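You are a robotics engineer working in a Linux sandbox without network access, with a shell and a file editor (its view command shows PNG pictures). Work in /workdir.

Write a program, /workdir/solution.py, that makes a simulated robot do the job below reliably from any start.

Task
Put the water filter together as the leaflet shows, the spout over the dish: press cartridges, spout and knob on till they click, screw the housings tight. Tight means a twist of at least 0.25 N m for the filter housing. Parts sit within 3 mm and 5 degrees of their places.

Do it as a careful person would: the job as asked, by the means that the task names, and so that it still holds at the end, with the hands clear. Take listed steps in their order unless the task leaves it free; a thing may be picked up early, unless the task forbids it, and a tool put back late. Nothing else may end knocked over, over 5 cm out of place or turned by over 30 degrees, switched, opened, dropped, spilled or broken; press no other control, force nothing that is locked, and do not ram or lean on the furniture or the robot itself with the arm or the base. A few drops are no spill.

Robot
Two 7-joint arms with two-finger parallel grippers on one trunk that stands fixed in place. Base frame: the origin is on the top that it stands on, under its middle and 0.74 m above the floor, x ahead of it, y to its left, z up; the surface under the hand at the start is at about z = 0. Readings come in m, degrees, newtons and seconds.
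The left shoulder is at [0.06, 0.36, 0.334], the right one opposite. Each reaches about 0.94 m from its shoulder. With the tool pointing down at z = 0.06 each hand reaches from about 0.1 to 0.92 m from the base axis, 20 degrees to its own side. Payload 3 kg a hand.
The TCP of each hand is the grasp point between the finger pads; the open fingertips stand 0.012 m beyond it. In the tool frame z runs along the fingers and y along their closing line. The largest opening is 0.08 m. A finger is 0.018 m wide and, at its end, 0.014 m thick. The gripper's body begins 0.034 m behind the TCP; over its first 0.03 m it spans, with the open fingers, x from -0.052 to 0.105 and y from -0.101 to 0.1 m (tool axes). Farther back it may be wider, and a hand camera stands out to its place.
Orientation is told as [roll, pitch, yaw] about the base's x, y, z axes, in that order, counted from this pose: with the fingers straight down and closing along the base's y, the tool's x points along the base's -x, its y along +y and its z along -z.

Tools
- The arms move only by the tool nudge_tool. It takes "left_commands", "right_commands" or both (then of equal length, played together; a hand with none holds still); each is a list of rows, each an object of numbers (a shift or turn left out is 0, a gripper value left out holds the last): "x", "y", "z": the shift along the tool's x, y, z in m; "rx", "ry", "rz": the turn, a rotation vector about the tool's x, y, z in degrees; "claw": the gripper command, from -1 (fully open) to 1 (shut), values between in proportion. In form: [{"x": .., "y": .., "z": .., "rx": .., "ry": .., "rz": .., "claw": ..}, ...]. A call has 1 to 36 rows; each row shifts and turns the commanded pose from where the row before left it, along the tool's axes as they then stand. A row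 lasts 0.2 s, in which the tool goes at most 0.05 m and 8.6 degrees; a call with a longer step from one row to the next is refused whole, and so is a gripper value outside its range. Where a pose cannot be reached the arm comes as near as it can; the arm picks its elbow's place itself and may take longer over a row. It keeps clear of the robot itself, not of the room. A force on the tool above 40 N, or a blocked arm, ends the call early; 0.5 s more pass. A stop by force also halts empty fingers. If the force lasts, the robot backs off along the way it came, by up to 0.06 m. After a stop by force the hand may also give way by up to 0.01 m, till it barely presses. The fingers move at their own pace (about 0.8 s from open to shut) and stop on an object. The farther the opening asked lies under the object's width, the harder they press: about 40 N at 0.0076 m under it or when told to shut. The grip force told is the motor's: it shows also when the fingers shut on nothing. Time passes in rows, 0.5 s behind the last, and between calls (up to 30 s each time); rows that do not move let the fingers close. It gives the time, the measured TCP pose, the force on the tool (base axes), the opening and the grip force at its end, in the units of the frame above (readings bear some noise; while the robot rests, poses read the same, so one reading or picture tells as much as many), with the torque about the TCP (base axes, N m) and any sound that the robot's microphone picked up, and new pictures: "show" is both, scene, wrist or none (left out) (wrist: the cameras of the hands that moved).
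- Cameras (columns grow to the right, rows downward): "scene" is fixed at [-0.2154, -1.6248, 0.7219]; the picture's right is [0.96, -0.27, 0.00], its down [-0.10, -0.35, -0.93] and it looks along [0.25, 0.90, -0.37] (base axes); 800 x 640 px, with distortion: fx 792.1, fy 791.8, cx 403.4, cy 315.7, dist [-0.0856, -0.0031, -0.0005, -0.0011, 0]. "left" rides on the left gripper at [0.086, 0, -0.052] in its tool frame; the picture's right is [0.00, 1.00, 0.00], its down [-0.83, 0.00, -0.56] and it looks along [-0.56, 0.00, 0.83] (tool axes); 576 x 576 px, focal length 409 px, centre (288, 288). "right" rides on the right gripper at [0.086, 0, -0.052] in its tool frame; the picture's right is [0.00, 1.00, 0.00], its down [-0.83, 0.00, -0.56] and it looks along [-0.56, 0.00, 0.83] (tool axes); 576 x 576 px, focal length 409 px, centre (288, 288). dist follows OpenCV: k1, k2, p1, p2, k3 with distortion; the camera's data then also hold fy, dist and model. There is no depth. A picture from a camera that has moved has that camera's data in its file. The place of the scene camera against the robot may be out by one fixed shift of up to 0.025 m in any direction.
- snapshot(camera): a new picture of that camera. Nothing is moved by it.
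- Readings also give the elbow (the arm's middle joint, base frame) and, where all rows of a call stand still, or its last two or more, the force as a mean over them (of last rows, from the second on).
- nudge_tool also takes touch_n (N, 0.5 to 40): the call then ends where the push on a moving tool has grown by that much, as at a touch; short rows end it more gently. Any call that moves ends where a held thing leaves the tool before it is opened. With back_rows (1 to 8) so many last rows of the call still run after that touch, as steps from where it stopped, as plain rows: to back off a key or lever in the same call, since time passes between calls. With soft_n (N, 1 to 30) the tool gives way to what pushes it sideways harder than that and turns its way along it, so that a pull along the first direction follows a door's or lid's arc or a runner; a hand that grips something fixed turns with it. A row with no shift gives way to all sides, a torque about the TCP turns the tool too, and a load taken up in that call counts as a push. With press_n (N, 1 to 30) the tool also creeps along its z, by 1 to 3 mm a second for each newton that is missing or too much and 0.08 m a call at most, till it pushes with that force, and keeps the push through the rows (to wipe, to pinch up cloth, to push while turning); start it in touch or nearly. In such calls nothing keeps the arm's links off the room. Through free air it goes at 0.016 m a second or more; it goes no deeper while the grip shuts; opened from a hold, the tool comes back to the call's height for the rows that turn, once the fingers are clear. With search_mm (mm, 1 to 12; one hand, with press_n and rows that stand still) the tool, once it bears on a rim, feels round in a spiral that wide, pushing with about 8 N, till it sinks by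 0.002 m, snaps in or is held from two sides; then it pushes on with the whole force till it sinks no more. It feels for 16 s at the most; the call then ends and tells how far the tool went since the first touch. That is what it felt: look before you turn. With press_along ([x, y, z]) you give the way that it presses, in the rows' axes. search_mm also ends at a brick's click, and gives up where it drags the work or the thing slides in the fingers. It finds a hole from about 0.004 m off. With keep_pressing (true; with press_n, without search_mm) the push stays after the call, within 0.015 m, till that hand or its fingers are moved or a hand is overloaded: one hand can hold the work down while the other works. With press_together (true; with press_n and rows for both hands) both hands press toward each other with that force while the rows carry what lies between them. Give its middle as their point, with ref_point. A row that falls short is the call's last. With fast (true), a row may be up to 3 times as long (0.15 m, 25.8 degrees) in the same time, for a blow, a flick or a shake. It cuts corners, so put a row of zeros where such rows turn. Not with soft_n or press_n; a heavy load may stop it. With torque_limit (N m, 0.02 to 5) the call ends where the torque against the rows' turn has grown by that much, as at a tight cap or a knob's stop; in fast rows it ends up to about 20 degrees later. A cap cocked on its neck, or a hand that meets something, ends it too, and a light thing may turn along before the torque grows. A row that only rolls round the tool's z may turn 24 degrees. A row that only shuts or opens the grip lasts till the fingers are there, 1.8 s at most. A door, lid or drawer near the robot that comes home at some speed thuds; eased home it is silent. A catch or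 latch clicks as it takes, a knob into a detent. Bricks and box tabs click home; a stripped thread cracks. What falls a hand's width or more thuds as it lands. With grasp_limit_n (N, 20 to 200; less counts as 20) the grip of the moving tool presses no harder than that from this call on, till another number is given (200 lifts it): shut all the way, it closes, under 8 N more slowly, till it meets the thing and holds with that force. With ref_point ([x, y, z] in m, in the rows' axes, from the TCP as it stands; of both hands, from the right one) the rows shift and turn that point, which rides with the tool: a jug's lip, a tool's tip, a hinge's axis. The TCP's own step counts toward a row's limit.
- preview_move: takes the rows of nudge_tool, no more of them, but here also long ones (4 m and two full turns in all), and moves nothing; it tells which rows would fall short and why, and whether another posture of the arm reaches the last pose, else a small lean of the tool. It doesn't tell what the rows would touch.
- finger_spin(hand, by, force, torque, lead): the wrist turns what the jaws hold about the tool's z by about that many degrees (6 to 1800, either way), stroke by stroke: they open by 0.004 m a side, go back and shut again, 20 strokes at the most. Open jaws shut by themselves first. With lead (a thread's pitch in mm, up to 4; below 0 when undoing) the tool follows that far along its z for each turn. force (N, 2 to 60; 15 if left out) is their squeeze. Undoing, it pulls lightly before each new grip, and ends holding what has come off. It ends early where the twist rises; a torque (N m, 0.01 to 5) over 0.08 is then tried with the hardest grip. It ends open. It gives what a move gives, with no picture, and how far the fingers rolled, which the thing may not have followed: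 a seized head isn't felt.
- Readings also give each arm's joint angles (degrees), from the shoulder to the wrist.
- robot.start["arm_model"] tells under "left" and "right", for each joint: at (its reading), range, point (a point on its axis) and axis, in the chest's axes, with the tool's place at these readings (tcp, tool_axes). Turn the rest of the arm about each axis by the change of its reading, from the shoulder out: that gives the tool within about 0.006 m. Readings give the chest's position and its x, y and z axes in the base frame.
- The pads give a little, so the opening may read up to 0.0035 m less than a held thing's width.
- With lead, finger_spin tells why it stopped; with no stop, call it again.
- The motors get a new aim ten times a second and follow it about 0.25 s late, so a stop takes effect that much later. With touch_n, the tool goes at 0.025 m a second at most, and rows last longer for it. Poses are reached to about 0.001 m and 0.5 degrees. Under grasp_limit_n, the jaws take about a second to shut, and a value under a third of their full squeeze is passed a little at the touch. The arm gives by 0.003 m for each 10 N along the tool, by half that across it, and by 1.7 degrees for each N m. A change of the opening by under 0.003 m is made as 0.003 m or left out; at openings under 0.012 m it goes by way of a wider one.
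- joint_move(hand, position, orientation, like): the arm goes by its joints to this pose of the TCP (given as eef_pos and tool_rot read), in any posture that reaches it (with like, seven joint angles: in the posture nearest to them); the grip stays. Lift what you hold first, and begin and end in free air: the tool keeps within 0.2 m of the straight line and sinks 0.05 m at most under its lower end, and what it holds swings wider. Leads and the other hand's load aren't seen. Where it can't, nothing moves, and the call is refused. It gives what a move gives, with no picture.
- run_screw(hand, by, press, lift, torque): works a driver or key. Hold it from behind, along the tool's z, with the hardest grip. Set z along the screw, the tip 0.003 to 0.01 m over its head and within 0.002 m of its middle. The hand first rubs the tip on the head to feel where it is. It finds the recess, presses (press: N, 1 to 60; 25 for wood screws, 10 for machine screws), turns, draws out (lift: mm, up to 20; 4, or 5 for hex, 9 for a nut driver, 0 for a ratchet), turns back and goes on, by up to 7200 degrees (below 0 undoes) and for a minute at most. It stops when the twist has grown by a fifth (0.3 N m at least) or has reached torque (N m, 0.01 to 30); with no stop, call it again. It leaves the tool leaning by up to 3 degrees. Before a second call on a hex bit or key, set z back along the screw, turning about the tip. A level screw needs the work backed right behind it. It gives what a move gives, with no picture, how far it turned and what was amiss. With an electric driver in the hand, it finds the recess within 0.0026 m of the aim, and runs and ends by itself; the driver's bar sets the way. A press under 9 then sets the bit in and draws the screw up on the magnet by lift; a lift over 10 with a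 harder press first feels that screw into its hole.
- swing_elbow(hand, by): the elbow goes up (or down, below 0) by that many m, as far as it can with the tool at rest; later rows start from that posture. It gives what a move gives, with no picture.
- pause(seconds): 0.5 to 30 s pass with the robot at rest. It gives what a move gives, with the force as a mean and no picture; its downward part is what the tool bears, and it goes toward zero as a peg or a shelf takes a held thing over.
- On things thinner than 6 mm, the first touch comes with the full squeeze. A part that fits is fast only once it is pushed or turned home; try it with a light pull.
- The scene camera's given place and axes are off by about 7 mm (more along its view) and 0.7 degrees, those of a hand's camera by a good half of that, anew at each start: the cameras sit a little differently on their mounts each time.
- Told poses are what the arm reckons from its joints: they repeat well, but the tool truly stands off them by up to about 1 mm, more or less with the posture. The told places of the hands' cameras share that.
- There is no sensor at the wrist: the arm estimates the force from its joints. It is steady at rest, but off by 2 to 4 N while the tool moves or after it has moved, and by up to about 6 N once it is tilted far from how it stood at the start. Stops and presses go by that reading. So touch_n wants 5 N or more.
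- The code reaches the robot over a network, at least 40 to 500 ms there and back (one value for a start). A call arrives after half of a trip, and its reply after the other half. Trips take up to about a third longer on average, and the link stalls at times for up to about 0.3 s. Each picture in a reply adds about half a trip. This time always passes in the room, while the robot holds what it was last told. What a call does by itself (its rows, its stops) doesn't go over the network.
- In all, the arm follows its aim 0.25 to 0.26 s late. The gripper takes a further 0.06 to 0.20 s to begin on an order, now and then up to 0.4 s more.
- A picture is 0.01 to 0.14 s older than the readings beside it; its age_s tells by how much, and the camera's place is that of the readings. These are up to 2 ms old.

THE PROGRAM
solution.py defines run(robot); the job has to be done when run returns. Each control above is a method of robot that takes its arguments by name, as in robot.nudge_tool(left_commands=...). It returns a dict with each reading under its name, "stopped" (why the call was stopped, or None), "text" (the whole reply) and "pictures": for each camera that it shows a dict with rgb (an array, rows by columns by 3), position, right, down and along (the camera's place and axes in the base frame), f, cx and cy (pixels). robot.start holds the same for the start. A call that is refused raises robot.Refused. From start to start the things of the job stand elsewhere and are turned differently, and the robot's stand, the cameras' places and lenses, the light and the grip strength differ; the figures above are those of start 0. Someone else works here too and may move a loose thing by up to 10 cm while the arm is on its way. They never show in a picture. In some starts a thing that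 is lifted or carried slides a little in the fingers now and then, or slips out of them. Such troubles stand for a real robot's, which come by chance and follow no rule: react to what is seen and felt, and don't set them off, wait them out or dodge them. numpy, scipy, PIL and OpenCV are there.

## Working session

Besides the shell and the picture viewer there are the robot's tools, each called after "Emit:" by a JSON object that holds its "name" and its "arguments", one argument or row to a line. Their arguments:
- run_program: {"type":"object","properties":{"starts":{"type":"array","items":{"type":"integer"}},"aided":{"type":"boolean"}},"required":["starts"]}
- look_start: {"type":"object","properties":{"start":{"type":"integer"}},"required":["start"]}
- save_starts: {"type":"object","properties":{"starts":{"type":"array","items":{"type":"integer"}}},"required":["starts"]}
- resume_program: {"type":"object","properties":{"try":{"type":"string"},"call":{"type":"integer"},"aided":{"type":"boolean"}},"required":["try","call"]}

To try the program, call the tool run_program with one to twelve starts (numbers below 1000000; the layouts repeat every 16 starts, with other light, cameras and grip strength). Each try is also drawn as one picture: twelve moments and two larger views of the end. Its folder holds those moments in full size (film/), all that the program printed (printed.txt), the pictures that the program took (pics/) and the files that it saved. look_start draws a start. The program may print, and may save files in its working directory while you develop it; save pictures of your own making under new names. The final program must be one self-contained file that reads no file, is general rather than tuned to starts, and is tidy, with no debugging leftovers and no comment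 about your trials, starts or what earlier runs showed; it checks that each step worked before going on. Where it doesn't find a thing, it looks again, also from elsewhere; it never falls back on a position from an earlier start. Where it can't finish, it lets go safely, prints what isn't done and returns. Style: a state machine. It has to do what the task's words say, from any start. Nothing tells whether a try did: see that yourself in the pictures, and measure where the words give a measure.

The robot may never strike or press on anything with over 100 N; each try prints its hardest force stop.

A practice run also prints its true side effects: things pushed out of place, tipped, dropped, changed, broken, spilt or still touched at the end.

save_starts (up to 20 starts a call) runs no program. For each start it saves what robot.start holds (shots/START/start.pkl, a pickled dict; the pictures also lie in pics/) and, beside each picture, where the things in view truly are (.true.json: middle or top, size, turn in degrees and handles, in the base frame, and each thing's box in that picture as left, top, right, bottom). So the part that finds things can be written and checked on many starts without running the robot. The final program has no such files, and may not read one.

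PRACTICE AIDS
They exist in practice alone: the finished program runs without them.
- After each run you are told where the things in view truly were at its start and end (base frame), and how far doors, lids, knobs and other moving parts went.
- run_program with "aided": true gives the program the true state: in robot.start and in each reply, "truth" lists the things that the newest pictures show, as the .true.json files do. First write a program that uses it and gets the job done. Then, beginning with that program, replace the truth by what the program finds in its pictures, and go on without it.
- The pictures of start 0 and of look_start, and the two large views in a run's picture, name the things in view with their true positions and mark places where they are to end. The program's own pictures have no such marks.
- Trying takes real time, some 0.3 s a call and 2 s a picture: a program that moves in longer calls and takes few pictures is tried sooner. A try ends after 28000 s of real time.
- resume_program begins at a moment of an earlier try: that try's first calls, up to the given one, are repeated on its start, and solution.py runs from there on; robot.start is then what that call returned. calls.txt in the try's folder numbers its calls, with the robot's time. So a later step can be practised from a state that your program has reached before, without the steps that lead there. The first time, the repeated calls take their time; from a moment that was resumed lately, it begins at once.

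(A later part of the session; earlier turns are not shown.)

```bash
cd /workdir && bash dev/lg.sh 025_start0 -a | sed -n 1,150p | cut -c1-220; cat dev/lg.sh; ls runs | tail -12
```

```text
== 025_start0 55 plans END clock 1292 real 1154
SURVEY
   hop err 2.0
SURVEYED ['white', 'black', 'green'] missing [] base (360.4 -119.8 -0.0) ['(3.0 0.8 -2.7)', '(-0.3 -0.7 1.2)']
PLAN 144s left seal ring at [ 0.212 -0.297  0.004] grip z18 tilt 12 -> seat
   v21 appro d(0.6 -0.3 0.0) turn 0 sup 0.98 truth-fit (-0.1 0.8 -0.0)
   width 0.0050
   v22 fit seal  d(0.8 1.3 0.8) rot[1 5 0] sup 0.95 truth-fit (-1.4 0.8 0.2)
   feel off (1.0 0.3 0.9)
   v23 check d(0.2 -0.4 0.0) turn 0 sup 0.94 truth-fit (-0.6 0.2 0.0)
PLAN 182s left seal ring at [ 0.103 -0.149  0.004] grip z18 tilt 12 -> seat
   v24 appro d(1.3 -0.8 0.0) turn 0 sup 1.00 truth-fit (-0.6 1.1 -0.0)
   width 0.0047
   v25 fit seal  d(0.7 0.1 0.0) rot[ 0 -1  0] sup 0.92 truth-fit (0.3 -0.0 -0.1)
   feel off (-0.0 -0.0 0.1)
   v26 check d(-0.2 -0.4 6.6) turn 10 sup 0.96 truth-fit (-0.2 0.2 -1.6)
!! Setback: the seal ring isn't on its seat
PLAN 220s right spout at [ 0.42  -0.09   0.075] grip z125 tilt 0 -> up
   hop err 0.0
   v27 appro d(-1.8 0.7 0.0) turn 0 sup 0.79 truth-fit (1.2 -0.6 -0.2)
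   width 0.0084
   v28 fit spout d(0.7 -0.4 0.1) rot[ 0 -1  0] sup 0.87 truth-fit (0.9 -1.0 -0.5)
   feel off (0.8 0.0 6.2)
   v29 check d(1.4 -0.2 0.0) turn 0 sup 0.61 truth-fit (0.5 -1.2 -0.2)
PLAN 268s tamp right seal ring at [ 0.368 -0.065  0.041]
   v30 appro d(-1.5 -0.8 -0.0) turn 1 sup 0.55 truth-fit (0.3 1.0 -6.6)
PLAN 275s tamp right seal ring at [ 0.367 -0.066  0.041]
   v31 appro d(0.2 0.3 -0.0) turn 1 sup 0.56 truth-fit (0.1 0.7 -6.6)
PLAN 279s tamp right seal ring at [ 0.367 -0.066  0.041]
   v32 appro d(-0.5 -0.1 -0.0) turn 1 sup 0.52 truth-fit (0.6 0.7 -6.6)
PLAN 284s tamp right seal ring at [ 0.366 -0.066  0.041]
   v33 appro d(0.0 0.0 -0.0) turn 1 sup 0.54 truth-fit (0.6 0.7 -6.6)
PLAN 287s tamp right seal ring at [ 0.366 -0.066  0.041]
   v34 appro d(-0.1 0.1 -0.0) turn 2 sup 0.57 truth-fit (0.7 0.6 -6.6)
PLAN 292s tamp right seal ring at [ 0.366 -0.066  0.041]
   v35 appro d(0.0 0.1 -0.0) turn 1 sup 0.60 truth-fit (0.7 0.6 -6.6)
PLAN 296s tamp right seal ring at [ 0.366 -0.066  0.041]
   v36 appro d(-0.2 0.2 -0.0) turn 1 sup 0.55 truth-fit (0.8 0.3 -6.6)
PLAN 300s tamp right seal ring at [ 0.366 -0.065  0.041]
   v37 appro d(-0.0 0.1 -0.0) turn 1 sup 0.55 truth-fit (0.9 0.2 -6.6)
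PLAN 304s tamp right seal ring at [ 0.366 -0.065  0.041]
   v38 appro d(-0.2 -0.0 -0.0) turn 2 sup 0.57 truth-fit (1.1 0.2 -6.6)
PLAN 308s tamp right seal ring at [ 0.366 -0.065  0.041]
   v39 appro d(-0.2 0.2 -0.0) turn 2 sup 0.57 truth-fit (1.3 0.0 -6.6)
PLAN 312s tamp right seal ring at [ 0.366 -0.065  0.041]
   v40 appro d(0.1 0.1 -0.0) turn 1 sup 0.57 truth-fit (1.2 -0.0 -6.6)
PLAN 316s tamp right seal ring at [ 0.366 -0.065  0.041]
   v41 appro d(-0.1 0.1 -0.0) turn 1 sup 0.58 truth-fit (1.3 -0.1 -6.6)
PLAN 321s tamp right seal ring at [ 0.366 -0.065  0.041]
   v42 appro d(-0.0 0.2 -0.0) turn 1 sup 0.57 truth-fit (1.3 -0.4 -6.6)
PLAN 325s tamp right seal ring at [ 0.366 -0.065  0.041]
   v43 appro d(-0.0 -0.0 -0.0) turn 1 sup 0.56 truth-fit (1.4 -0.3 -6.6)
PLAN 329s tamp right seal ring at [ 0.366 -0.065  0.041]
   v44 appro d(0.0 0.3 -0.0) turn 1 sup 0.59 truth-fit (1.3 -0.6 -6.6)
PLAN 333s tamp right seal ring at [ 0.366 -0.064  0.041]
   v45 appro d(0.3 0.0 -0.0) turn 1 sup 0.57 truth-fit (1.0 -0.6 -6.6)
PLAN 337s tamp right seal ring at [ 0.366 -0.064  0.041]
   v46 appro d(-0.1 0.1 -0.0) turn 1 sup 0.60 truth-fit (1.1 -0.7 -6.6)
PLAN 342s tamp right seal ring at [ 0.366 -0.064  0.041]
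   v47 appro d(0.2 0.1 -0.0) turn 1 sup 0.57 truth-fit (0.9 -0.9 -6.6)
PLAN 346s tamp right seal ring at [ 0.366 -0.064  0.041]
   v48 appro d(0.0 -0.1 -0.0) turn 1 sup 0.57 truth-fit (0.9 -0.8 -6.6)
PLAN 350s tamp right seal ring at [ 0.366 -0.064  0.041]
   v49 appro d(2.0 -1.2 -0.0) turn 1 sup 0.54 truth-fit (-1.1 0.3 -6.6)
PLAN 360s tamp right seal ring at [ 0.368 -0.065  0.041]
   v50 appro d(0.1 0.2 -0.0) turn 1 sup 0.57 truth-fit (-1.3 0.1 -6.6)
PLAN 364s tamp right seal ring at [ 0.368 -0.065  0.041]
   v51 appro d(-0.0 -0.1 -0.0) turn 1 sup 0.52 truth-fit (-1.2 0.3 -6.6)
PLAN 368s tamp right seal ring at [ 0.368 -0.065  0.041]
   v52 appro d(-0.0 0.4 -0.0) turn 1 sup 0.53 truth-fit (-1.2 -0.2 -6.6)
PLAN 372s tamp right seal ring at [ 0.368 -0.065  0.041]
   v53 appro d(-0.0 0.1 -0.0) turn 1 sup 0.49 truth-fit (-1.1 -0.3 -6.6)
PLAN 376s tamp right seal ring at [ 0.368 -0.065  0.041]
   v54 appro d(0.1 0.1 -0.0) turn 1 sup 0.53 truth-fit (-1.2 -0.5 -6.6)
PLAN 380s tamp right seal ring at [ 0.368 -0.065  0.041]
   v55 appro d(0.0 0.2 -0.0) turn 1 sup 0.53 truth-fit (-1.2 -0.6 -6.6)
PLAN 384s tamp right seal ring at [ 0.368 -0.064  0.041]
   v56 appro d(-0.2 0.4 -0.0) turn 1 sup 0.51 truth-fit (-1.0 -1.0 -6.6)
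PLAN 389s tamp right seal ring at [ 0.368 -0.064  0.041]
   v57 appro d(-0.1 -0.0 -0.0) turn 1 sup 0.52 truth-fit (-0.9 -1.0 -6.6)
PLAN 393s tamp right seal ring at [ 0.368 -0.064  0.041]
   v58 appro d(-0.1 0.1 -0.0) turn 1 sup 0.51 truth-fit (-0.8 -1.2 -6.6)
PLAN 397s tamp right seal ring at [ 0.368 -0.064  0.041]
   v59 appro d(-0.1 -0.1 -0.0) turn 1 sup 0.51 truth-fit (-0.7 -1.1 -6.6)
PLAN 401s tamp right seal ring at [ 0.368 -0.064  0.041]
   v60 appro d(0.1 0.3 -0.0) turn 1 sup 0.52 truth-fit (-0.8 -1.4 -6.6)
PLAN 405s tamp right seal ring at [ 0.368 -0.064  0.041]
   v61 appro d(-0.0 -0.1 -0.0) turn 1 sup 0.52 truth-fit (-0.8 -1.3 -6.6)
PLAN 409s tamp right seal ring at [ 0.368 -0.064  0.041]
   v62 appro d(-0.5 0.4 -0.0) turn 1 sup 0.53 truth-fit (-0.3 -1.7 -6.6)
PLAN 413s tamp right seal ring at [ 0.367 -0.063  0.041]
   v63 appro d(0.1 -0.2 -0.0) turn 1 sup 0.54 truth-fit (-0.4 -1.5 -6.6)
PLAN 417s tamp right seal ring at [ 0.367 -0.064  0.041]
   v64 appro d(-1.1 -1.9 -0.0) turn 1 sup 0.56 truth-fit (0.7 0.4 -6.6)
PLAN 428s tamp right seal ring at [ 0.366 -0.065  0.041]
   v65 appro d(-0.4 -0.0 -0.0) turn 1 sup 0.56 truth-fit (1.2 0.5 -6.6)
PLAN 432s tamp right seal ring at [ 0.366 -0.065  0.041]
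   v66 appro d(0.1 0.3 -0.0) turn 1 sup 0.57 truth-fit (1.1 0.2 -6.6)
PLAN 436s tamp right seal ring at [ 0.366 -0.065  0.041]
   v67 appro d(-0.1 -0.2 -0.0) turn 2 sup 0.52 truth-fit (1.2 0.4 -6.6)
PLAN 440s tamp right seal ring at [ 0.366 -0.065  0.041]
   v68 appro d(-0.0 0.4 -0.0) turn 1 sup 0.58 truth-fit (1.2 -0.0 -6.6)
PLAN 444s tamp right seal ring at [ 0.366 -0.065  0.041]
   v69 appro d(-0.0 -0.0 -0.0) turn 1 sup 0.55 truth-fit (1.3 0.0 -6.6)
PLAN 448s tamp right seal ring at [ 0.366 -0.065  0.041]
   v70 appro d(0.0 -0.0 -0.0) turn 1 sup 0.59 truth-fit (1.2 0.0 -6.6)
   feel off (-0.7 -0.7 0.2)
   v71 check d(-0.7 -0.4 0.0) turn 0 sup 0.97 truth-fit (-0.6 0.2 0.0)
PLAN 464s right seal ring at [ 0.191 -0.5    0.004] grip z17 tilt 40 -> up
   v72 appro d(1.1 -0.0 0.0) turn 0 sup 1.00 truth-fit (-0.2 -0.1 -0.0)
   width 0.0043
   v73 fit seal  d(1.0 -0.1 -1.1) rot[ 0 -2  0] sup 1.00 truth-fit (-0.5 -0.3 -0.7)
   feel off (0.0 -0.7 7.4)
   v74 check d(0.9 -0.4 0.0) turn 0 sup 0.96 truth-fit (-0.9 0.2 -0.0)
PLAN 494s right seal ring at [ 0.431 -0.54   0.004] grip z16 tilt 0 -> seat
   v75 appro d(0.5 0.2 0.0) turn 0 sup 0.98 truth-fit (-1.4 0.0 -0.0)
   width 0.0053
   v76 fit seal  d(-1.4 0.2 0.5) rot[0 0 0] sup 0.98 truth-fit (-1.4 0.3 -0.1)
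   feel off (0.1 0.4 0.4)
   v77 check d(-0.0 -0.8 0.0) turn 0 sup 0.95 truth-fit (-0.4 0.6 0.0)
PLAN 531s right black cartridge at [0.325 0.126 0.017] grip z30 tilt 105 -> lie
   v78 appro d(0.8 0.2 0.0) turn 0 sup 0.81 truth-fit (-1.2 0.2 -0.1)
   width 0.0319
   v79 fit black d(4.8 -0.1 -3.3) rot[0 0 0] sup 0.99 truth-fit (-0.5 -2.7 -2.8)
   feel off (1.2 -0.1 10.9)
   v80 check d(-0.2 -3.6 0.0) turn 0 sup 0.89 truth-fit (2.2 1.4 -0.1)
PLAN 566s left black cartridge at [ 0.19  -0.063  0.017] grip z55 tilt 60 -> up
   v81 appro d(2.2 1.6 0.0) turn 0 sup 0.77 truth-fit (-0.0 -0.2 -0.1)
   width 0.0322
   v82 fit black d(-0.4 0.0 -0.9) rot[0 1 0] sup 0.40 truth-fit (-1.6 0.2 0.9)
   feel off (0.8 0.2 5.7)
   v83 check d(1.0 0.4 -0.0) turn 0 sup 0.87 truth-fit (-1.0 -0.6 0.5)
PLAN 626s left black cartridge at [ 0.191 -0.059  0.042] grip z52 tilt 0 -> seat
   v84 appro d(-0.7 -0.5 -0.0) turn 0 sup 0.83 truth-fit (-0.3 -0.1 0.5)
   width 0.0332
   v85 fit black d(0.1 0.0 -1.4) rot[ 0 -1  0] sup 0.86 truth-fit (-0.6 0.0 -0.3)
   feel off (-0.1 -0.5 8.3)
   press 15  h 4.9 
   heard: snap
   press 22  h 0.5
PLAN 666s left white cartridge at [0.462 0.128 0.017] grip z16 tilt 90 -> lie
   v86 appro d(-0.5 -0.4 0.0) turn 0 sup 0.88 truth-fit (-0.6 0.7 -0.1)
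   width 0.0329
   v87 fit white d(0.1 0.2 -0.5) rot[0 1 0] sup 0.77 truth-fit (0.2 -0.1 -0.5)
   feel off (-0.2 -0.2 7.6)
   v88 check d(-2.6 0.3 0.0) turn 0 sup 0.88 truth-fit (-0.4 0.5 -0.1)
PLAN 695s left white cartridge at [0.587 0.401 0.017] grip z69 tilt 48 -> up
   v89 appro d(0.2 -0.2 0.0) turn 0 sup 1.00 truth-fit (-0.6 0.7 -0.1)
   width 0.0332
   v90 fit white d(-0.5 -0.2 0.5) rot[0 2 0] sup 0.94 truth-fit (-0.5 -0.1 -0.6)
#!/bin/bash
# lg.sh run : compact log; only the plans that had something odd
python3 - "$@" <<'P'
import sys,glob,re
full='-a' in sys.argv
for a in sys.argv[1:]:
  if a=='-a': continue
  for d in sorted(glob.glob(f'/workdir/runs/{a}*')):
    t=open(d+'/log.txt').read(); blocks=re.split(r'\n(?=PLAN|NO PLAN|END)',t); print('==',d.split('/')[-1],len(blocks)-2,'plans',blocks[-1].strip()[:40])
    for b in blocks:
        odd='!!' in b or 'Traceback' in b or 'limit' in b or 'blocked' in b or 'push' in b[:20] or 'search' in b or 'heard: th' in b or 'missing [\'' in b
        odd=odd or any(float(x)<0.4 for x in re.findall(r'(?<!base) sup ([\d.]+)',b)) or any(max(map(abs,map(float,x.split()[:2])))>2.6 for x in re.findall(r'truth-fit \(([^)]*)\)',b))
        if odd or full: print('\n'.join(l[:190] for l in b.strip().split('\n') if full or not re.match(r'\s+(width|hop err|press \d+  h|heard: snap|stopped: the twist|stopped: .*it sank)|RECOVER',l)))
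P
022_start4
023_start1
023_start2
023_start4
023_start9
024_start1
025_start0
025_start10
025_start4
025_start5
025_start6
025_start8
```

```bash
cd /workdir && cat dev/hooks.py; cat dev/rv.py
```

```text
# ---- development hooks ----
import pickle, time, traceback, builtins
_log=open('log.txt','w'); _J={'n':0,'clock':0,'calls':0,'truth':None,'state':''}
def LOG(*a): _log.write(' '.join(str(x) for x in a)+'\n'); _log.flush()
def mm(v): return '('+' '.join('%.1f'%x for x in np.ravel(v)*1000)+')'
np.set_printoptions(suppress=True)
MOST_SETBACKS=20
def print(*a): LOG('!!',*a)
_read=Arm.read
def read(self,reply):
    _J['clock']=reply.get('clock',0); t=reply.get('text','')
    if reply.get('stopped') and 'as much as was asked' not in reply['stopped']: LOG('   stopped:',reply['stopped'][:160])
    if 'heard' in t: LOG('   '+t[t.index('heard'):].split('\n')[0][:80])
    _J['last']=reply
    return _read(self,reply)
Arm.read=read
def look(self):
    r=self.robot.snapshot(camera=self.hand); p=r['pictures'][self.hand]; v=View(p,self.camera,self.pose,self.width); v.n=_J['n']=_J['n']+1
    job=_J['job']; T=r.get('truth'); _J['truth']=T['things'] if isinstance(T,dict) else T
    pickle.dump(dict(pic={**p,'rgb':cv2.imencode('.png',np.asarray(p['rgb'],np.uint8))[1]},hand=self.hand,tool=self.pose,width=self.width,error=self.camera.error,state=_J['state'],
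        things=[t.pose for t in job.world.things],seats=[None if t.seat is None else job.world.seats.index(t.seat) for t in job.world.things],hold=job.hold,place=job.place,
        part=job.plan and job.world.things.index(job.plan.part),truth=_J['truth'],arms=[(a.pose,a.posture) for a in job.arms]),open('view%03d.pkl'%v.n,'wb'))
    return v
Arm.look=look
_fit=fit
def fit(shape,pose,views,solids,freedom,frame=None,search=0.006):
    out,sup=_fit(shape,pose,views,solids,freedom,frame,search)
    if _J['state']=='align':
        F=np.eye(4) if frame is None else frame; c=lambda P: carry(P,shape.middle[None])[0]; tr=''
        if _J['truth'] and shape is not BASE:
            t=min(_J['truth'],key=lambda t: length(np.array(t['centre'])-c(out))); tr='truth-fit '+mm(np.array(t['centre'])-c(out))
        if shape is not BASE or sup<0.6 or length(c(out)-c(pose))>0.0008: LOG('   v%s fit %s d%s rot%s sup %.2f'%(views[0].n if views else '-',shape.name[:5],mm((c(out)-c(pose))@F[:3,:3]),np.degrees(Rotation.from_matrix(F[:3,:3].T@out[:3,:3]@pose[:3,:3].T@F[:3,:3]).as_rotvec()).round().astype(int),sup),tr)
    return out,sup
def _wrap(cls,name,after):
    f=getattr(cls,name)
    def g(self,*a,**k):
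        r=f(self,*a,**k); after(self,r,*a,**k); return r
    setattr(cls,name,g)
_wrap(Arm,'feel',lambda s,r,pose,*a,**k: LOG('   feel off',mm(origin(s.pose)-origin(pose))) if _J['state']!='approach' and not (_J['state']=='fit' and pose[2,3]-_J['job'].goal[2,3]>0.02) or r>0.002 else None)
_wrap(Arm,'press',lambda s,r,f,**k: LOG('   press',f,k or '','h %.1f'%(1000*_J['job'].height()),r[r.find('since the first')-20:].split('\n')[0] if k else ''))
_wrap(Arm,'grip',lambda s,r,w: LOG('   width %.4f'%s.width) if w==0 else None)
_wrap(Arm,'hop',lambda s,r,p,q: LOG('   hop err',np.degrees(np.abs(s.posture-q)).max().round()))
_wrap(World,'orient',lambda s,r,p,v: LOG('   orient %s %.2f'%(p.shape.name[:5],r)) if p.shape not in(RING,SPOUT) and r<1 and (len(v)==1 or abs(r)<1) else None)
_wrap(Job,'screw_tight',lambda s,r: LOG('   screwed h %.1f'%(1000*s.height()),[l for l in _J['last']['text'].split('\n') if 'roll' in l or 'twist' in l][:1]))
def _settled(s,r,thing,pose,views,state='check'):
    if _J['state']!=state: return
    c=lambda P: carry(P,thing.shape.middle[None])[0]; tr=''
    if _J['truth']: tr='truth-fit '+mm(min((np.array(t['centre'])-c(r[0]) for t in _J['truth']),key=length))
    LOG('   v%d %s d%s turn %.0f sup %.2f'%(views[0].n,state[:5],mm(c(r[0])-c(pose)),np.degrees(np.arccos(np.clip(r[0][:3,2]@pose[:3,2],-1,1))),r[1]),tr)
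_wrap(World,'settle',_settled); _wrap(World,'refit',lambda *a: _settled(*a,'approach'))
def _plan(s,p):
    if p is None: return LOG('NO PLAN')
    d='%s %s at %s'%(p.arm.hand,p.part.shape.name,p.part.middle.round(3))
    if isinstance(p,Tamp): LOG('PLAN %.0fs tamp'%_J['clock'],d)
    elif isinstance(p,Push): LOG('PLAN %.0fs push'%_J['clock'],d,p.offset.round(3),p.tool[:3,2].round(2))
    else: LOG('PLAN %.0fs'%_J['clock'],d,'grip z%.0f tilt %.0f'%(p.grip.tool[2,3]*1000,math.degrees(math.acos(np.clip(-p.grip.tool[2,2],-1,1)))),'-> seat' if p.target.seat else '-> up' if upright(p.target.places[0]) else '-> lie')
_wrap(Planner,'next_plan',_plan)
def _surveyed(s,r):
    LOG('SURVEYED',[x.shape.name[:5] for x in s.world.seats[3:6]],'missing',[t.shape.name for t in s.world.things if t.pose is None],'base',None if s.world.base.pose is None else mm(origin(s.world.base.pose)),[mm(origin(a.camera.error)) for a in s.arms])
_wrap(Job,'survey',_surveyed)
def _sb(s,r,trouble,state):
    if s.arm and _J['state']!='check': LOG('   (v%d in %s)'%(s.arm.look().n,_J['state']))
_wrap(Job,'setback',_sb)
def in_reach(self,poses,*onward):
    marks=np.unique(np.linspace(0,len(poses)-1,24).round().astype(int)); P=np.array([*poses[marks],*onward])
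    t=self.robot.preview_move(**{f"{self.hand}_commands":self.rows(P)})['text']
    if 'every row is in reach' in t: return True
    _J['pv']=_J.get('pv',0)+1; pickle.dump((self.hand,self.posture,P,t),open('preview%d.pkl'%_J['pv'],'wb'))
    LOG('   preview',_J['pv'],'of',len(P),t[:230].replace('\n',' ')); return False
Arm.in_reach=in_reach
for _s in State:
    if _s is not State.END:
        def _mk(name,f):
            def g(self):
                _J['state']=name
                if name in('recover','look_again','leave','survey'): LOG(name.upper())
                return f(self)
            return g
        setattr(Job,_s.name.lower(),_mk(_s.name.lower(),getattr(Job,_s.name.lower())))
def run(robot):
    _J['job']=job=Job(robot); t=time.time(); pickle.dump({k:v for k,v in robot.start.items() if k!='pictures'},open('start.pkl','wb'))
    try: job.run()
    except Exception: LOG(traceback.format_exc()); builtins.print('CRASH',traceback.format_exc()[-300:])
    builtins.print('setbacks',job.setbacks,'open',len(job.world.open_seats()))
    LOG('END clock %.0f real %.0f'%(_J['clock'],time.time()-t))
import sys; sys.path.insert(0,'/workdir/dev')
from lib import *
import pickle
def rundir(r): return glob.glob(f'/workdir/runs/{r}*')[0]
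def getview(r,n):
    d=pickle.load(open(rundir(r)+'/view%03d.pkl'%n,'rb')); p=dict(d['pic']); p['rgb']=cv2.imdecode(p['rgb'],cv2.IMREAD_COLOR)
    c=Camera(); c.error=d['error']; c.calibrated=True; v=View(p,c,d['tool'],d['width']); v.d=d
    W=World()
    for t,P,k in zip(W.things,d['things'],d['seats']): t.put(P); t.seat=None if k is None else W.seats[k]
    part=None if d['part'] is None else W.things[d['part']]
    if d['hold'] is not None: part.put(d['tool']@invert(d['hold']))
    return v,W,part
def getplanner(r,n):
    v,W,part=getview(r,n)
    class R: start=pickle.load(open(rundir(r)+'/start.pkl','rb'))
    arms=[Arm(R,h) for h in('left','right')]
    for a,(p,q) in zip(arms,v.d['arms']): a.pose,a.posture=p,q
    return v,W,part,arms,Planner(W,arms)
def dots(v,shape,pose,solids,im,col=(0,255,255)):
    for q in visible_outline(v,shape,pose,solids)[1]: cv2.circle(im,tuple(np.round(q*16).astype(int)),12,col,-1,cv2.LINE_AA,4)
if __name__=='__main__':
    ims=[]
    for a in sys.argv[2:]:
        r,n=a.split(':') if ':' in a else (sys.argv[1],a); v,W,part=getview(r,int(n)); im=v.rgb[...,::-1].copy()
        if part is not None and part.pose is not None: dots(v,part.shape,part.pose,W.solids(part),im)
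        im=cv2.flip(im,-1) if 0 else im; cv2.putText(im,n+' '+v.d['state'],(5,20),0,0.7,(0,0,255),2); ims.append(im)
    tile(ims,3 if len(ims)!=4 else 2)
```

```bash
cd /workdir && bash dev/lg.sh 025_start0 -a | sed -n 150,200p | cut -c1-220; python3 dev/rv.py 025_start0 100 101 103 134 26 30
```

```text
   v90 fit white d(-0.5 -0.2 0.5) rot[0 2 0] sup 0.94 truth-fit (-0.5 -0.1 -0.6)
   feel off (-0.0 0.5 7.6)
   v91 check d(-1.3 0.6 0.0) turn 0 sup 0.90 truth-fit (-0.7 0.2 0.5)
PLAN 728s right white cartridge at [0.349 0.201 0.043] grip z52 tilt 0 -> seat
   v92 appro d(-0.3 0.8 -0.0) turn 0 sup 0.53 truth-fit (-0.3 -0.6 0.5)
   width 0.0325
   v93 fit white d(-0.0 -0.0 -0.6) rot[ 0 -1  0] sup 0.88 truth-fit (0.1 -0.6 -0.6)
   feel off (0.1 0.4 12.3)
   press 15  h 5.8 
   press 22  h 4.2 
   heard: snap
   press 30  h 0.3
PLAN 785s right green cartridge at [0.328 0.323 0.017] grip z69 tilt 90 -> lie
   v94 appro d(-2.4 -0.0 -0.0) turn 0 sup 0.86 truth-fit (1.7 -0.6 -0.1)
   width 0.0325
   v95 fit green d(-0.2 -0.0 1.3) rot[0 2 0] sup 0.82 truth-fit (1.6 -0.3 0.7)
   feel off (-0.2 0.8 3.9)
   v96 check d(-0.5 -1.7 -0.0) turn 0 sup 0.88 truth-fit (1.5 -0.5 -0.1)
PLAN 820s right green cartridge at [0.349 0.198 0.017] grip z30 tilt 60 -> up
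   hop err 2.0
   v97 appro d(2.9 -1.7 0.0) turn 0 sup 0.79 truth-fit (-1.4 1.2 -0.1)
   width 0.0329
   v98 fit green d(1.5 -0.7 -0.5) rot[0 0 0] sup 0.60 truth-fit (1.0 -0.3 1.6)
   feel off (-0.4 0.7 5.2)
   v99 check d(0.7 0.5 0.0) turn 0 sup 0.74 truth-fit (0.3 0.3 0.5)
PLAN 866s right green cartridge at [0.351 0.201 0.043] grip z52 tilt 0 -> seat
   v100 appro d(-0.9 0.5 -0.0) turn 0 sup 0.78 truth-fit (1.2 -0.2 0.5)
   width 0.0332
   v101 fit green d(0.2 -0.6 0.6) rot[ 0 -1  0] sup 0.45 truth-fit (0.6 -0.8 -31.7)
   v101 fit base d(-1.1 0.8 0.2) rot[0 0 0] sup 0.91 
   feel off (0.3 0.1 11.8)
   press 10 {'search_mm': 4} h 34.2 the right tool went since the first touch: [0.0012, -0.0018, -0.0028]
!! Setback: the green cartridge doesn't go onto its seat
   (v102 in fit)
RECOVER
   v103 fit green d(-1.3 0.0 0.4) rot[ 0 -2  0] sup 0.60 truth-fit (0.4 -1.1 -32.6)
   v103 fit base d(-0.5 0.7 -0.0) rot[0 0 0] sup 0.91 
   feel off (-0.0 0.4 12.3)
   press 10 {'search_mm': 4} h 34.1 the right tool went since the first touch: [0.001, -0.0016, -0.003]
!! Setback: the green cartridge doesn't go onto its seat
   (v104 in fit)
RECOVER
   v105 fit green d(0.0 0.4 0.3) rot[ 0 -2  0] sup 0.61 truth-fit (-0.7 -0.9 -31.7)
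   feel off (0.6 0.4 12.4)
   press 10 {'search_mm': 4} h 33.8 the right tool went since the first touch: [0.0015, 0.0016, -0.0035]
!! Setback: the green cartridge doesn't go onto its seat
   (v106 in fit)
RECOVER
   v107 fit green d(0.6 0.4 0.8) rot[0 0 0] sup 0.68 truth-fit (-0.6 0.7 -30.0)
   feel off (0.6 0.2 11.3)
   press 10 {'search_mm': 4} h 33.2 the right tool went since the first touch: [0.0005, -0.0053, -0.0029]
```

View /workdir/v/a.png

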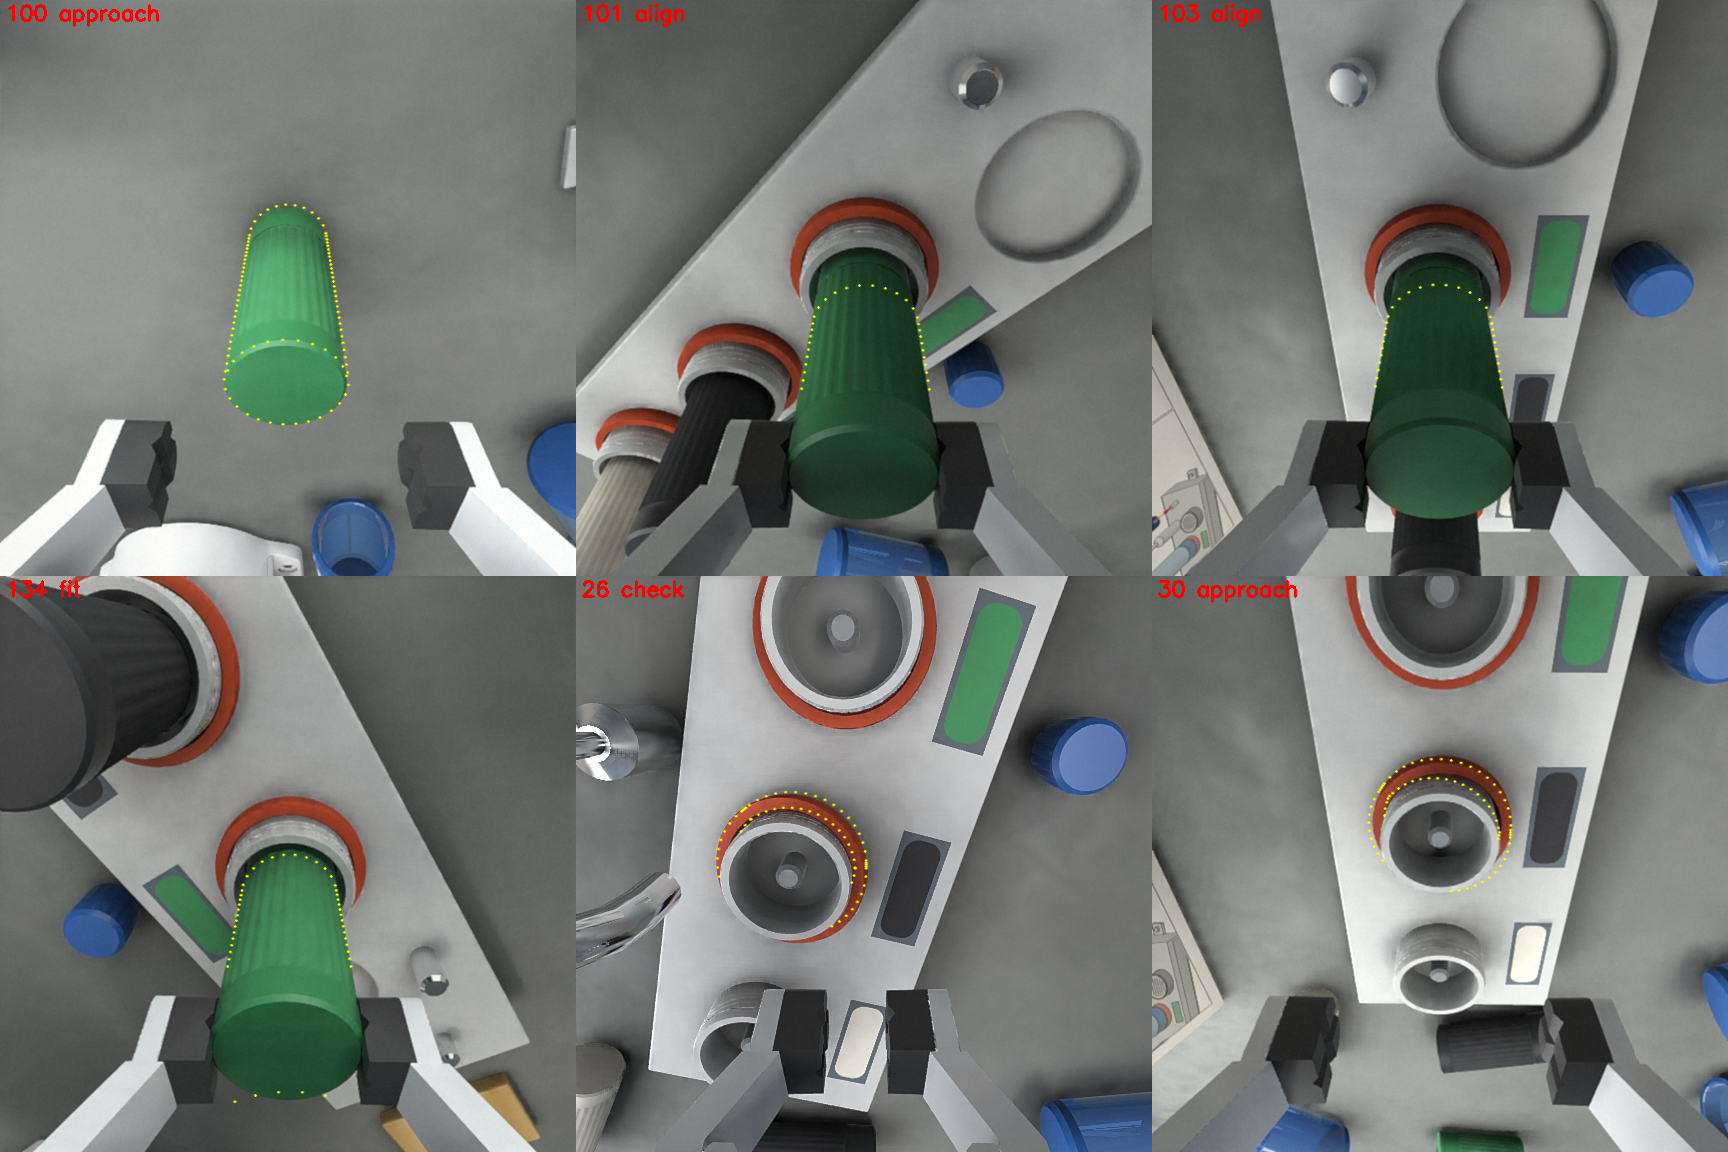

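```bash
cd /workdir && cat src/55_world.py; sed -n '/^def fit/,$p' src/40_vision.py
```

```text
# ---------------------------------------------------------------------------
# What is known of the table.
# ---------------------------------------------------------------------------
ON_ITS_SUPPORT = (0.01, 0.01, 1e-5, 1e-4, 1e-4, 0.3)
ANY_WAY = (0.01, 0.01, 0.008, 0.2, 0.2, 0.3)


@dataclass(eq=False)
class Seat:
    """A part's place on the base.

    The part is lowered from hover above the height where it is let go, and has
    passed every rim that it could stick on once it is less than entered above it.
    """
    step: int
    shape: Shape
    place: tuple
    hover: float
    entered: float
    let_go: float = 0.0


def seats(cartridges):
    """The seats in the leaflet's order, given the cartridge for each neck."""
    return ([Seat(1, RING, (*neck, DECK), 0.03, 0.002, 0.0195) for neck in NECKS]
            + [Seat(2, shape, (*neck, DECK), 0.04, 0.0145) for shape, neck in zip(cartridges, NECKS)]
            + [Seat(3, HOUSING, (*neck, 0.038), 0.095, 0.0115) for neck in NECKS]
            + [Seat(4, DISH, (*RECESS, 0.022), 0.045, 0.004), Seat(5, SPOUT, (*SPOUT_POST, DECK), 0.04, 0.012),
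               Seat(6, KNOB, (*KNOB_POST, DECK), 0.035, 0.008)])


def respun(pose):
    """A round part's pose, turned about its axis so that its -x points up as far as it can."""
    return pose if abs(pose[2, 2]) > 0.95 else pose @ spin(2, math.atan2(-pose[2, 1], -pose[2, 0]))


class Thing:
    """Its pose is None while it isn't known where it is; seat is set once it is fitted."""

    def __init__(self, shape):
        self.shape, self.seat, self.set_aside = shape, None, 0
        self.put(None)

    def put(self, pose):
        self.pose = pose
        self.solids = [] if pose is None else [solid.placed(pose) for solid in self.shape.solids]

    @property
    def middle(self):
        return carry(self.pose, self.shape.middle[None])[0]


def colours_at(view, points):
    return np.stack([sample(view.balanced[..., i], view.project(points)) for i in range(3)], -1)


def surface(view, shape, pose, solids, heights):
    """The colours on the flank of a round part at these heights, or None where they aren't in view."""
    eye = carry(invert(pose), origin(view.pose)[None])[0]
    z, angle = grid(heights, math.atan2(eye[1], eye[0]) + np.radians(np.arange(-45, 46, 1.5)))
    points = carry(pose, np.stack([shape.radius * np.cos(angle), shape.radius * np.sin(angle), z], -1))
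    if np.hypot(*eye[:2]) < 0.55 * length(eye - shape.middle) or not view.shows(points, solids).all():
        return None
    return np.log(colours_at(view, points) + 10).reshape(len(heights), -1, 3).mean(0)


def band_evidence(view, shape, pose, solids):
    """Above zero where the wide band, which marks the open end, is at the foot."""
    zone = np.arange(0.011, 0.015 if shape is HOUSING else 0.0175, 0.001)
    strips = [surface(view, shape, pose, solids, heights)
              for heights in (zone, zone + 0.012, shape.height - zone, shape.height - zone - 0.012)]
    if any(strip is None for strip in strips):
        return 0.0
    if shape is HOUSING:
        foot, head = ((a - b).mean(0) @ shape.mix for a, b in (strips[:2], strips[2:]))
        return float(np.clip((foot - head) / 0.1, -1, 1))
    ribs = [strip.mean(1) - cv2.GaussianBlur(strip.mean(1), (1, 0), 0, sigmaY=4).ravel() for strip in strips]
    foot, head = (((a - b) ** 2).mean() for a, b in (ribs[:2], ribs[2:]))
    return float((foot - head) / (foot + head + 2e-5))


def face_evidence(view, shape, pose, solids):
    """Above zero where the end face in view looks as it should: slots in a dish's head, a hole in the others' foot."""
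    eye = carry(invert(pose), origin(view.pose)[None])[0]
    head = eye[2] > 0
    spots = np.vstack([circle(0, 0, shape.height * head, shape.radius * share, 16) for share in (0.1, 0.2, 0.55, 0.65)])
    points = carry(pose, spots)
    if unit(eye - spots[0])[2] * (1 if head else -1) < 0.5 or not view.shows(points, solids).all():
        return 0.0
    grey = np.log(sample(view.channel(GREY), view.project(points)) + 10)
    marked = grey.std() / 0.06 if shape is DISH else (grey[32:].mean() - grey[:32].mean()) / 0.1
    return float(np.clip(marked - 1, -1, 1)) * (1 if head == (shape is DISH) else -1)


def match_grille(view, pose, pixel=0.0005):
    """How well the slots of a dish near this pose show in the picture, and their shift and turn in its frame."""
    if unit(carry(invert(pose), origin(view.pose)[None])[0] - DISH.height * UP)[2] < 0.35:
        return 0.0, None, None
    steps = pixel * np.arange(-76, 77)
    y, x, z = grid(steps, steps, [DISH.height])
    face = np.log(sample(view.channel(GREY), view.project(carry(pose, np.stack([x, y, z], -1)))) + 10).reshape(len(steps), -1)
    face = cv2.GaussianBlur(face, (0, 0), 5) - face
    found = []
    for heading in range(0, 180, 4):
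        pattern = np.zeros((83, 83), np.float32)
        cv2.fillPoly(pattern, [np.round(16 * (carry(turn(2, heading), slot)[:, :2] / pixel + 41)).astype(np.int32)
                               for slot in GRILLE.slots], 1, shift=4)
        pattern = cv2.GaussianBlur(pattern, (0, 0), 1) - cv2.GaussianBlur(pattern, (0, 0), 5)
        _, score, _, (column, row) = cv2.minMaxLoc(cv2.matchTemplate(face, pattern, cv2.TM_CCOEFF_NORMED))
        found.append((score, shift(steps[column + 41], steps[row + 41]), turn(2, heading)))
    return max(found, key=lambda entry: entry[0])


def locate(shape, pose, views, solids, freedom, frame=None, search=0.006):
    """Like fit, but a dish is fitted by its slots where they show."""
    for view in views[:3] if shape is DISH else ():
        score, offset, heading = match_grille(view, pose)
        if score > 0.5:
            pose, support = fit(GRILLE, pose @ offset @ heading, views, solids, freedom, frame, 0.0015)
            return pose @ invert(heading), support
    return fit(shape, pose, views, solids, freedom, frame, search)


class World:
    def __init__(self):
        self.base, self.leaflet, self.rest = Thing(BASE), Thing(LEAFLET), Thing(REST)
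        self.parts = [Thing(shape) for shape in [RING] * 3 + [HOUSING] * 3 + [KNOB] + CARTRIDGES + [DISH, SPOUT]]
        self.things = [self.base, self.leaflet, self.rest] + self.parts
        self.seats = seats(CARTRIDGES)

    def solids(self, *without):
        return TRUNK + [solid for thing in self.things if thing not in without for solid in thing.solids]

    def bounds(self):
        """The table, the wall behind it, and the work places to either side, whose things aren't looked at."""
        if self.base.pose is None:
            return [TABLE]
        x, y, _ = self.base.middle
        return [TABLE, box((x + 0.37, 2), (-2, 2), (0, 2)), box((-0.1, 1), (y + 0.68, 2), (0, 0.3)), box((-0.1, 1), (-2, y - 0.68), (0, 0.3))]

    def loose(self):
        return [part for part in self.parts if part.seat is None and part.pose is not None]

    def open_seats(self):
        return [seat for seat in self.seats if all(part.seat is not seat for part in self.parts)]

    def seats_for(self, part):
        """The open seats that take the part, the nearest first."""
        return sorted((seat for seat in self.open_seats() if seat.shape is part.shape),
                      key=lambda seat: length(origin(self.seat_pose(seat)) - part.middle))

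    def seat_pose(self, seat):
        return self.base.pose @ shift(*seat.place)

    def stuck_on(self, part):
        """The open seat whose neck a ring has slipped over, or None."""
        if part.shape is not RING or carry(part.pose, circle(0, 0, 0, RING.radius))[:, 2].max() > NECK_TOP - 0.0015:
            return None
        seat = self.seats_for(part)[0]
        return seat if length((origin(self.seat_pose(seat)) - part.middle)[:2]) < 0.006 else None

    def due(self):
        """The loose parts of the first step that isn't finished."""
        step = self.open_seats()[0].step
        return [part for part in self.loose() if self.seats_for(part)[0].step == step]

    def ghosts(self, part):
        """The solids of all parts that may be fitted before this one, at their seats."""
        last = self.seats_for(part)[0].step if part else self.seats[-1].step
        return [solid.placed(self.seat_pose(seat)) for seat in self.open_seats()
                if seat.step <= last and not (part and self.seats_for(part) == [seat]) for solid in seat.shape.solids]

    def fit(self, thing, pose, views, freedom=ON_ITS_SUPPORT, search=0.006):
        """Fits the thing to the nearest views that show it. Returns the pose and the share borne out."""
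        others = self.solids(thing)
        corners = carry(pose, np.vstack([solid.corners for solid in thing.shape.solids]))
        worth = [view.shows(corners, []).mean() / length(origin(view.pose) - corners.mean(0)) for view in views]
        best = [views[i] for i in np.argsort(worth)[::-1][:6] if worth[i] > 0]
        return locate(thing.shape, pose, best, others, freedom, search=search)

    def overlap(self, part, pose):
        """How deep the part would stand in other things."""
        return -clearance(self.solids(part) + [TABLE], carry_balls(pose, part.shape.balls)).min()

    def refit(self, thing, pose, views):
        """Fits the thing on its support; where that is poorly borne out, also from places round the given one."""
        found = [self.fit(thing, pose, views)]
        if found[0][1] < 0.6:
            found += [self.fit(thing, moved(pose, offset), views, search=0.004) for offset in circle(0, 0, 0, 0.006, 6)]
        return max(found, key=lambda entry: entry[1] + 0.05 * (entry is found[0]))

    def settle(self, thing, pose, views):
        """Fits the thing flat on its support; where it can't lie so, or hardly looks so, also raised and leaning."""
        flat, support = self.refit(thing, pose, views)
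        room = thing not in self.parts or self.overlap(thing, flat) < 0.004
        if room and (support > (0.8 if thing.shape is RING else 0.5) or thing not in self.parts):
            return flat, support
        starts = [moved(flat, rise * UP) for rise in (0, 0.006)]
        if thing.shape is RING:
            starts += [moved(turn(2, heading) @ RING.leaning(25), origin(pose)) for heading in range(0, 360, 45)]
            starts.append(moved(pose, (NECK_TOP - DECK) * UP))
        free, better = max((self.fit(thing, start, views, ANY_WAY) for start in starts), key=lambda found: found[1])
        sunk = max(0, -clearance([TABLE], carry_balls(free, thing.shape.balls)).min())
        return (moved(free, sunk * UP), better) if better > support + (0.15 if room else 0) else (flat, support)

    def orient(self, part, views):
        """Turns the model of a round part end for end where the pictures show it so. Returns the evidence."""
        if part.shape in (RING, SPOUT):
            return 1.0
        tests = [band_evidence] * (part.shape.height > 0.05) + [face_evidence] * (part.shape is not HOUSING)
        others = self.solids(part)
        votes = [(test(view, part.shape, part.pose, others), length(origin(view.pose) - part.middle))
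                 for view in views for test in tests]
        evidence = sum(vote * (0.4 / distance) ** 2 for vote, distance in votes)
        if evidence < -0.2:
            part.put(part.pose @ part.shape.flipped)
        return evidence

    def find_base(self, views):
        """Finds the base, and with it how the cameras sit."""
        guesses = Search(views, TRUNK, (0.15, -0.45), (0.7, 0.45), 0.005).guesses(BASE, shift(), BASE.lies[0][1], 1)
        pose, support = calibrate(views, guesses[0][1], TRUNK)
        self.base.put(pose if support > 0.3 else None)

    def read_labels(self, views):
        """Gives each neck the cartridge that has its label's colour."""
        colours = []
        for x, y in LABELS:
            points = carry(self.base.pose, np.stack(grid(x + np.array([-0.004, 0.004]), y + np.linspace(-0.018, 0.018, 5), [DECK]), -1))
            colours.append(np.median(np.vstack(
                [colours_at(view, points[view.shows(points, self.solids(self.base))]) for view in views]), 0))
        order = max(itertools.permutations(CARTRIDGES), key=lambda shapes: sum(
            colour @ shape.mix for colour, shape in zip(colours, shapes)))
        self.seats = seats(order)

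    def search(self, views):
        """Looks for the things whose place isn't known."""
        for thing in self.things[1:]:
            for height in (0, DECK) if thing in self.parts else (0,):
                if thing.pose is None:
                    self.look_for(thing, views, height)
                    if thing.pose is not None and thing in self.parts:
                        self.orient(thing, views)

    def look_for(self, thing, views, height):
        low, high = ((-0.08, -0.2), (0.08, 0.2)) if height else ((-0.45, -0.5), (0.36, 0.62))
        hiding = self.solids(self.base) if height else self.solids()
        if thing.shape is SPOUT:
            hiding = [solid for solid in hiding if solid.high[2] > 0.012]
        search = Search(views, hiding, origin(self.base.pose)[:2] + low, origin(self.base.pose)[:2] + high)
        guesses = [guess for lie, headings in thing.shape.lies
                   for guess in search.guesses(thing.shape, shift(z=height) @ lie, headings, 3)
                   if thing not in self.parts or self.overlap(thing, guess[1]) < 0.014]
        guesses.sort(key=lambda guess: -guess[0])
        found = []
        for score, pose in guesses[:4]:
            if score > max(0.3, guesses[0][0] - 0.2):
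                pose, support = self.settle(thing, pose, views)
                found.append((score + support / 2, support, pose))
        if found:
            _, support, pose = max(found, key=lambda entry: entry[0])
            if support > 0.35:
                thing.put(pose)
def fit(shape, pose, views, solids, freedom, frame=None, search=0.006):
    """Moves the shape onto its edges in the views.

    Freedom tells how far it may shift (m) and turn (rad) along the axes of the frame.
    Returns the pose and the share of the outline in view that is borne out by edges.
    """
    frame = shift(*carry(pose, shape.middle[None])[0]) if frame is None else frame
    motion, stiffness = np.zeros(6), np.diag(1 / np.square(freedom))
    for share in (1, 0.7, 0.5, 0.3, 0.2, 0.1, 0.1):
        now = frame @ small_motion(motion) @ invert(frame) @ pose
        matrix, pull, borne, total = stiffness.copy(), -stiffness @ motion, 0, 0
        for view in views:
            scale = view.focal / length(origin(now) - origin(view.pose))
            reach = max(2.0, max(share * search, 1.5 * shape.tolerance) * scale)
            edges = find_edges(view, shape, now, solids, reach)
            rows, weights = edges.rows(frame), edges.weights(reach) / 4
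            matrix += rows.T @ (rows * weights[:, None])
            pull += rows.T @ (edges.offsets * weights)
            borne += (edges.found * (np.abs(edges.offsets) < max(1.2, shape.tolerance * scale))).sum()
            total += len(edges.points)
        motion += np.linalg.solve(matrix, pull)
    return frame @ small_motion(motion) @ invert(frame) @ pose, borne / max(total, 20)
```

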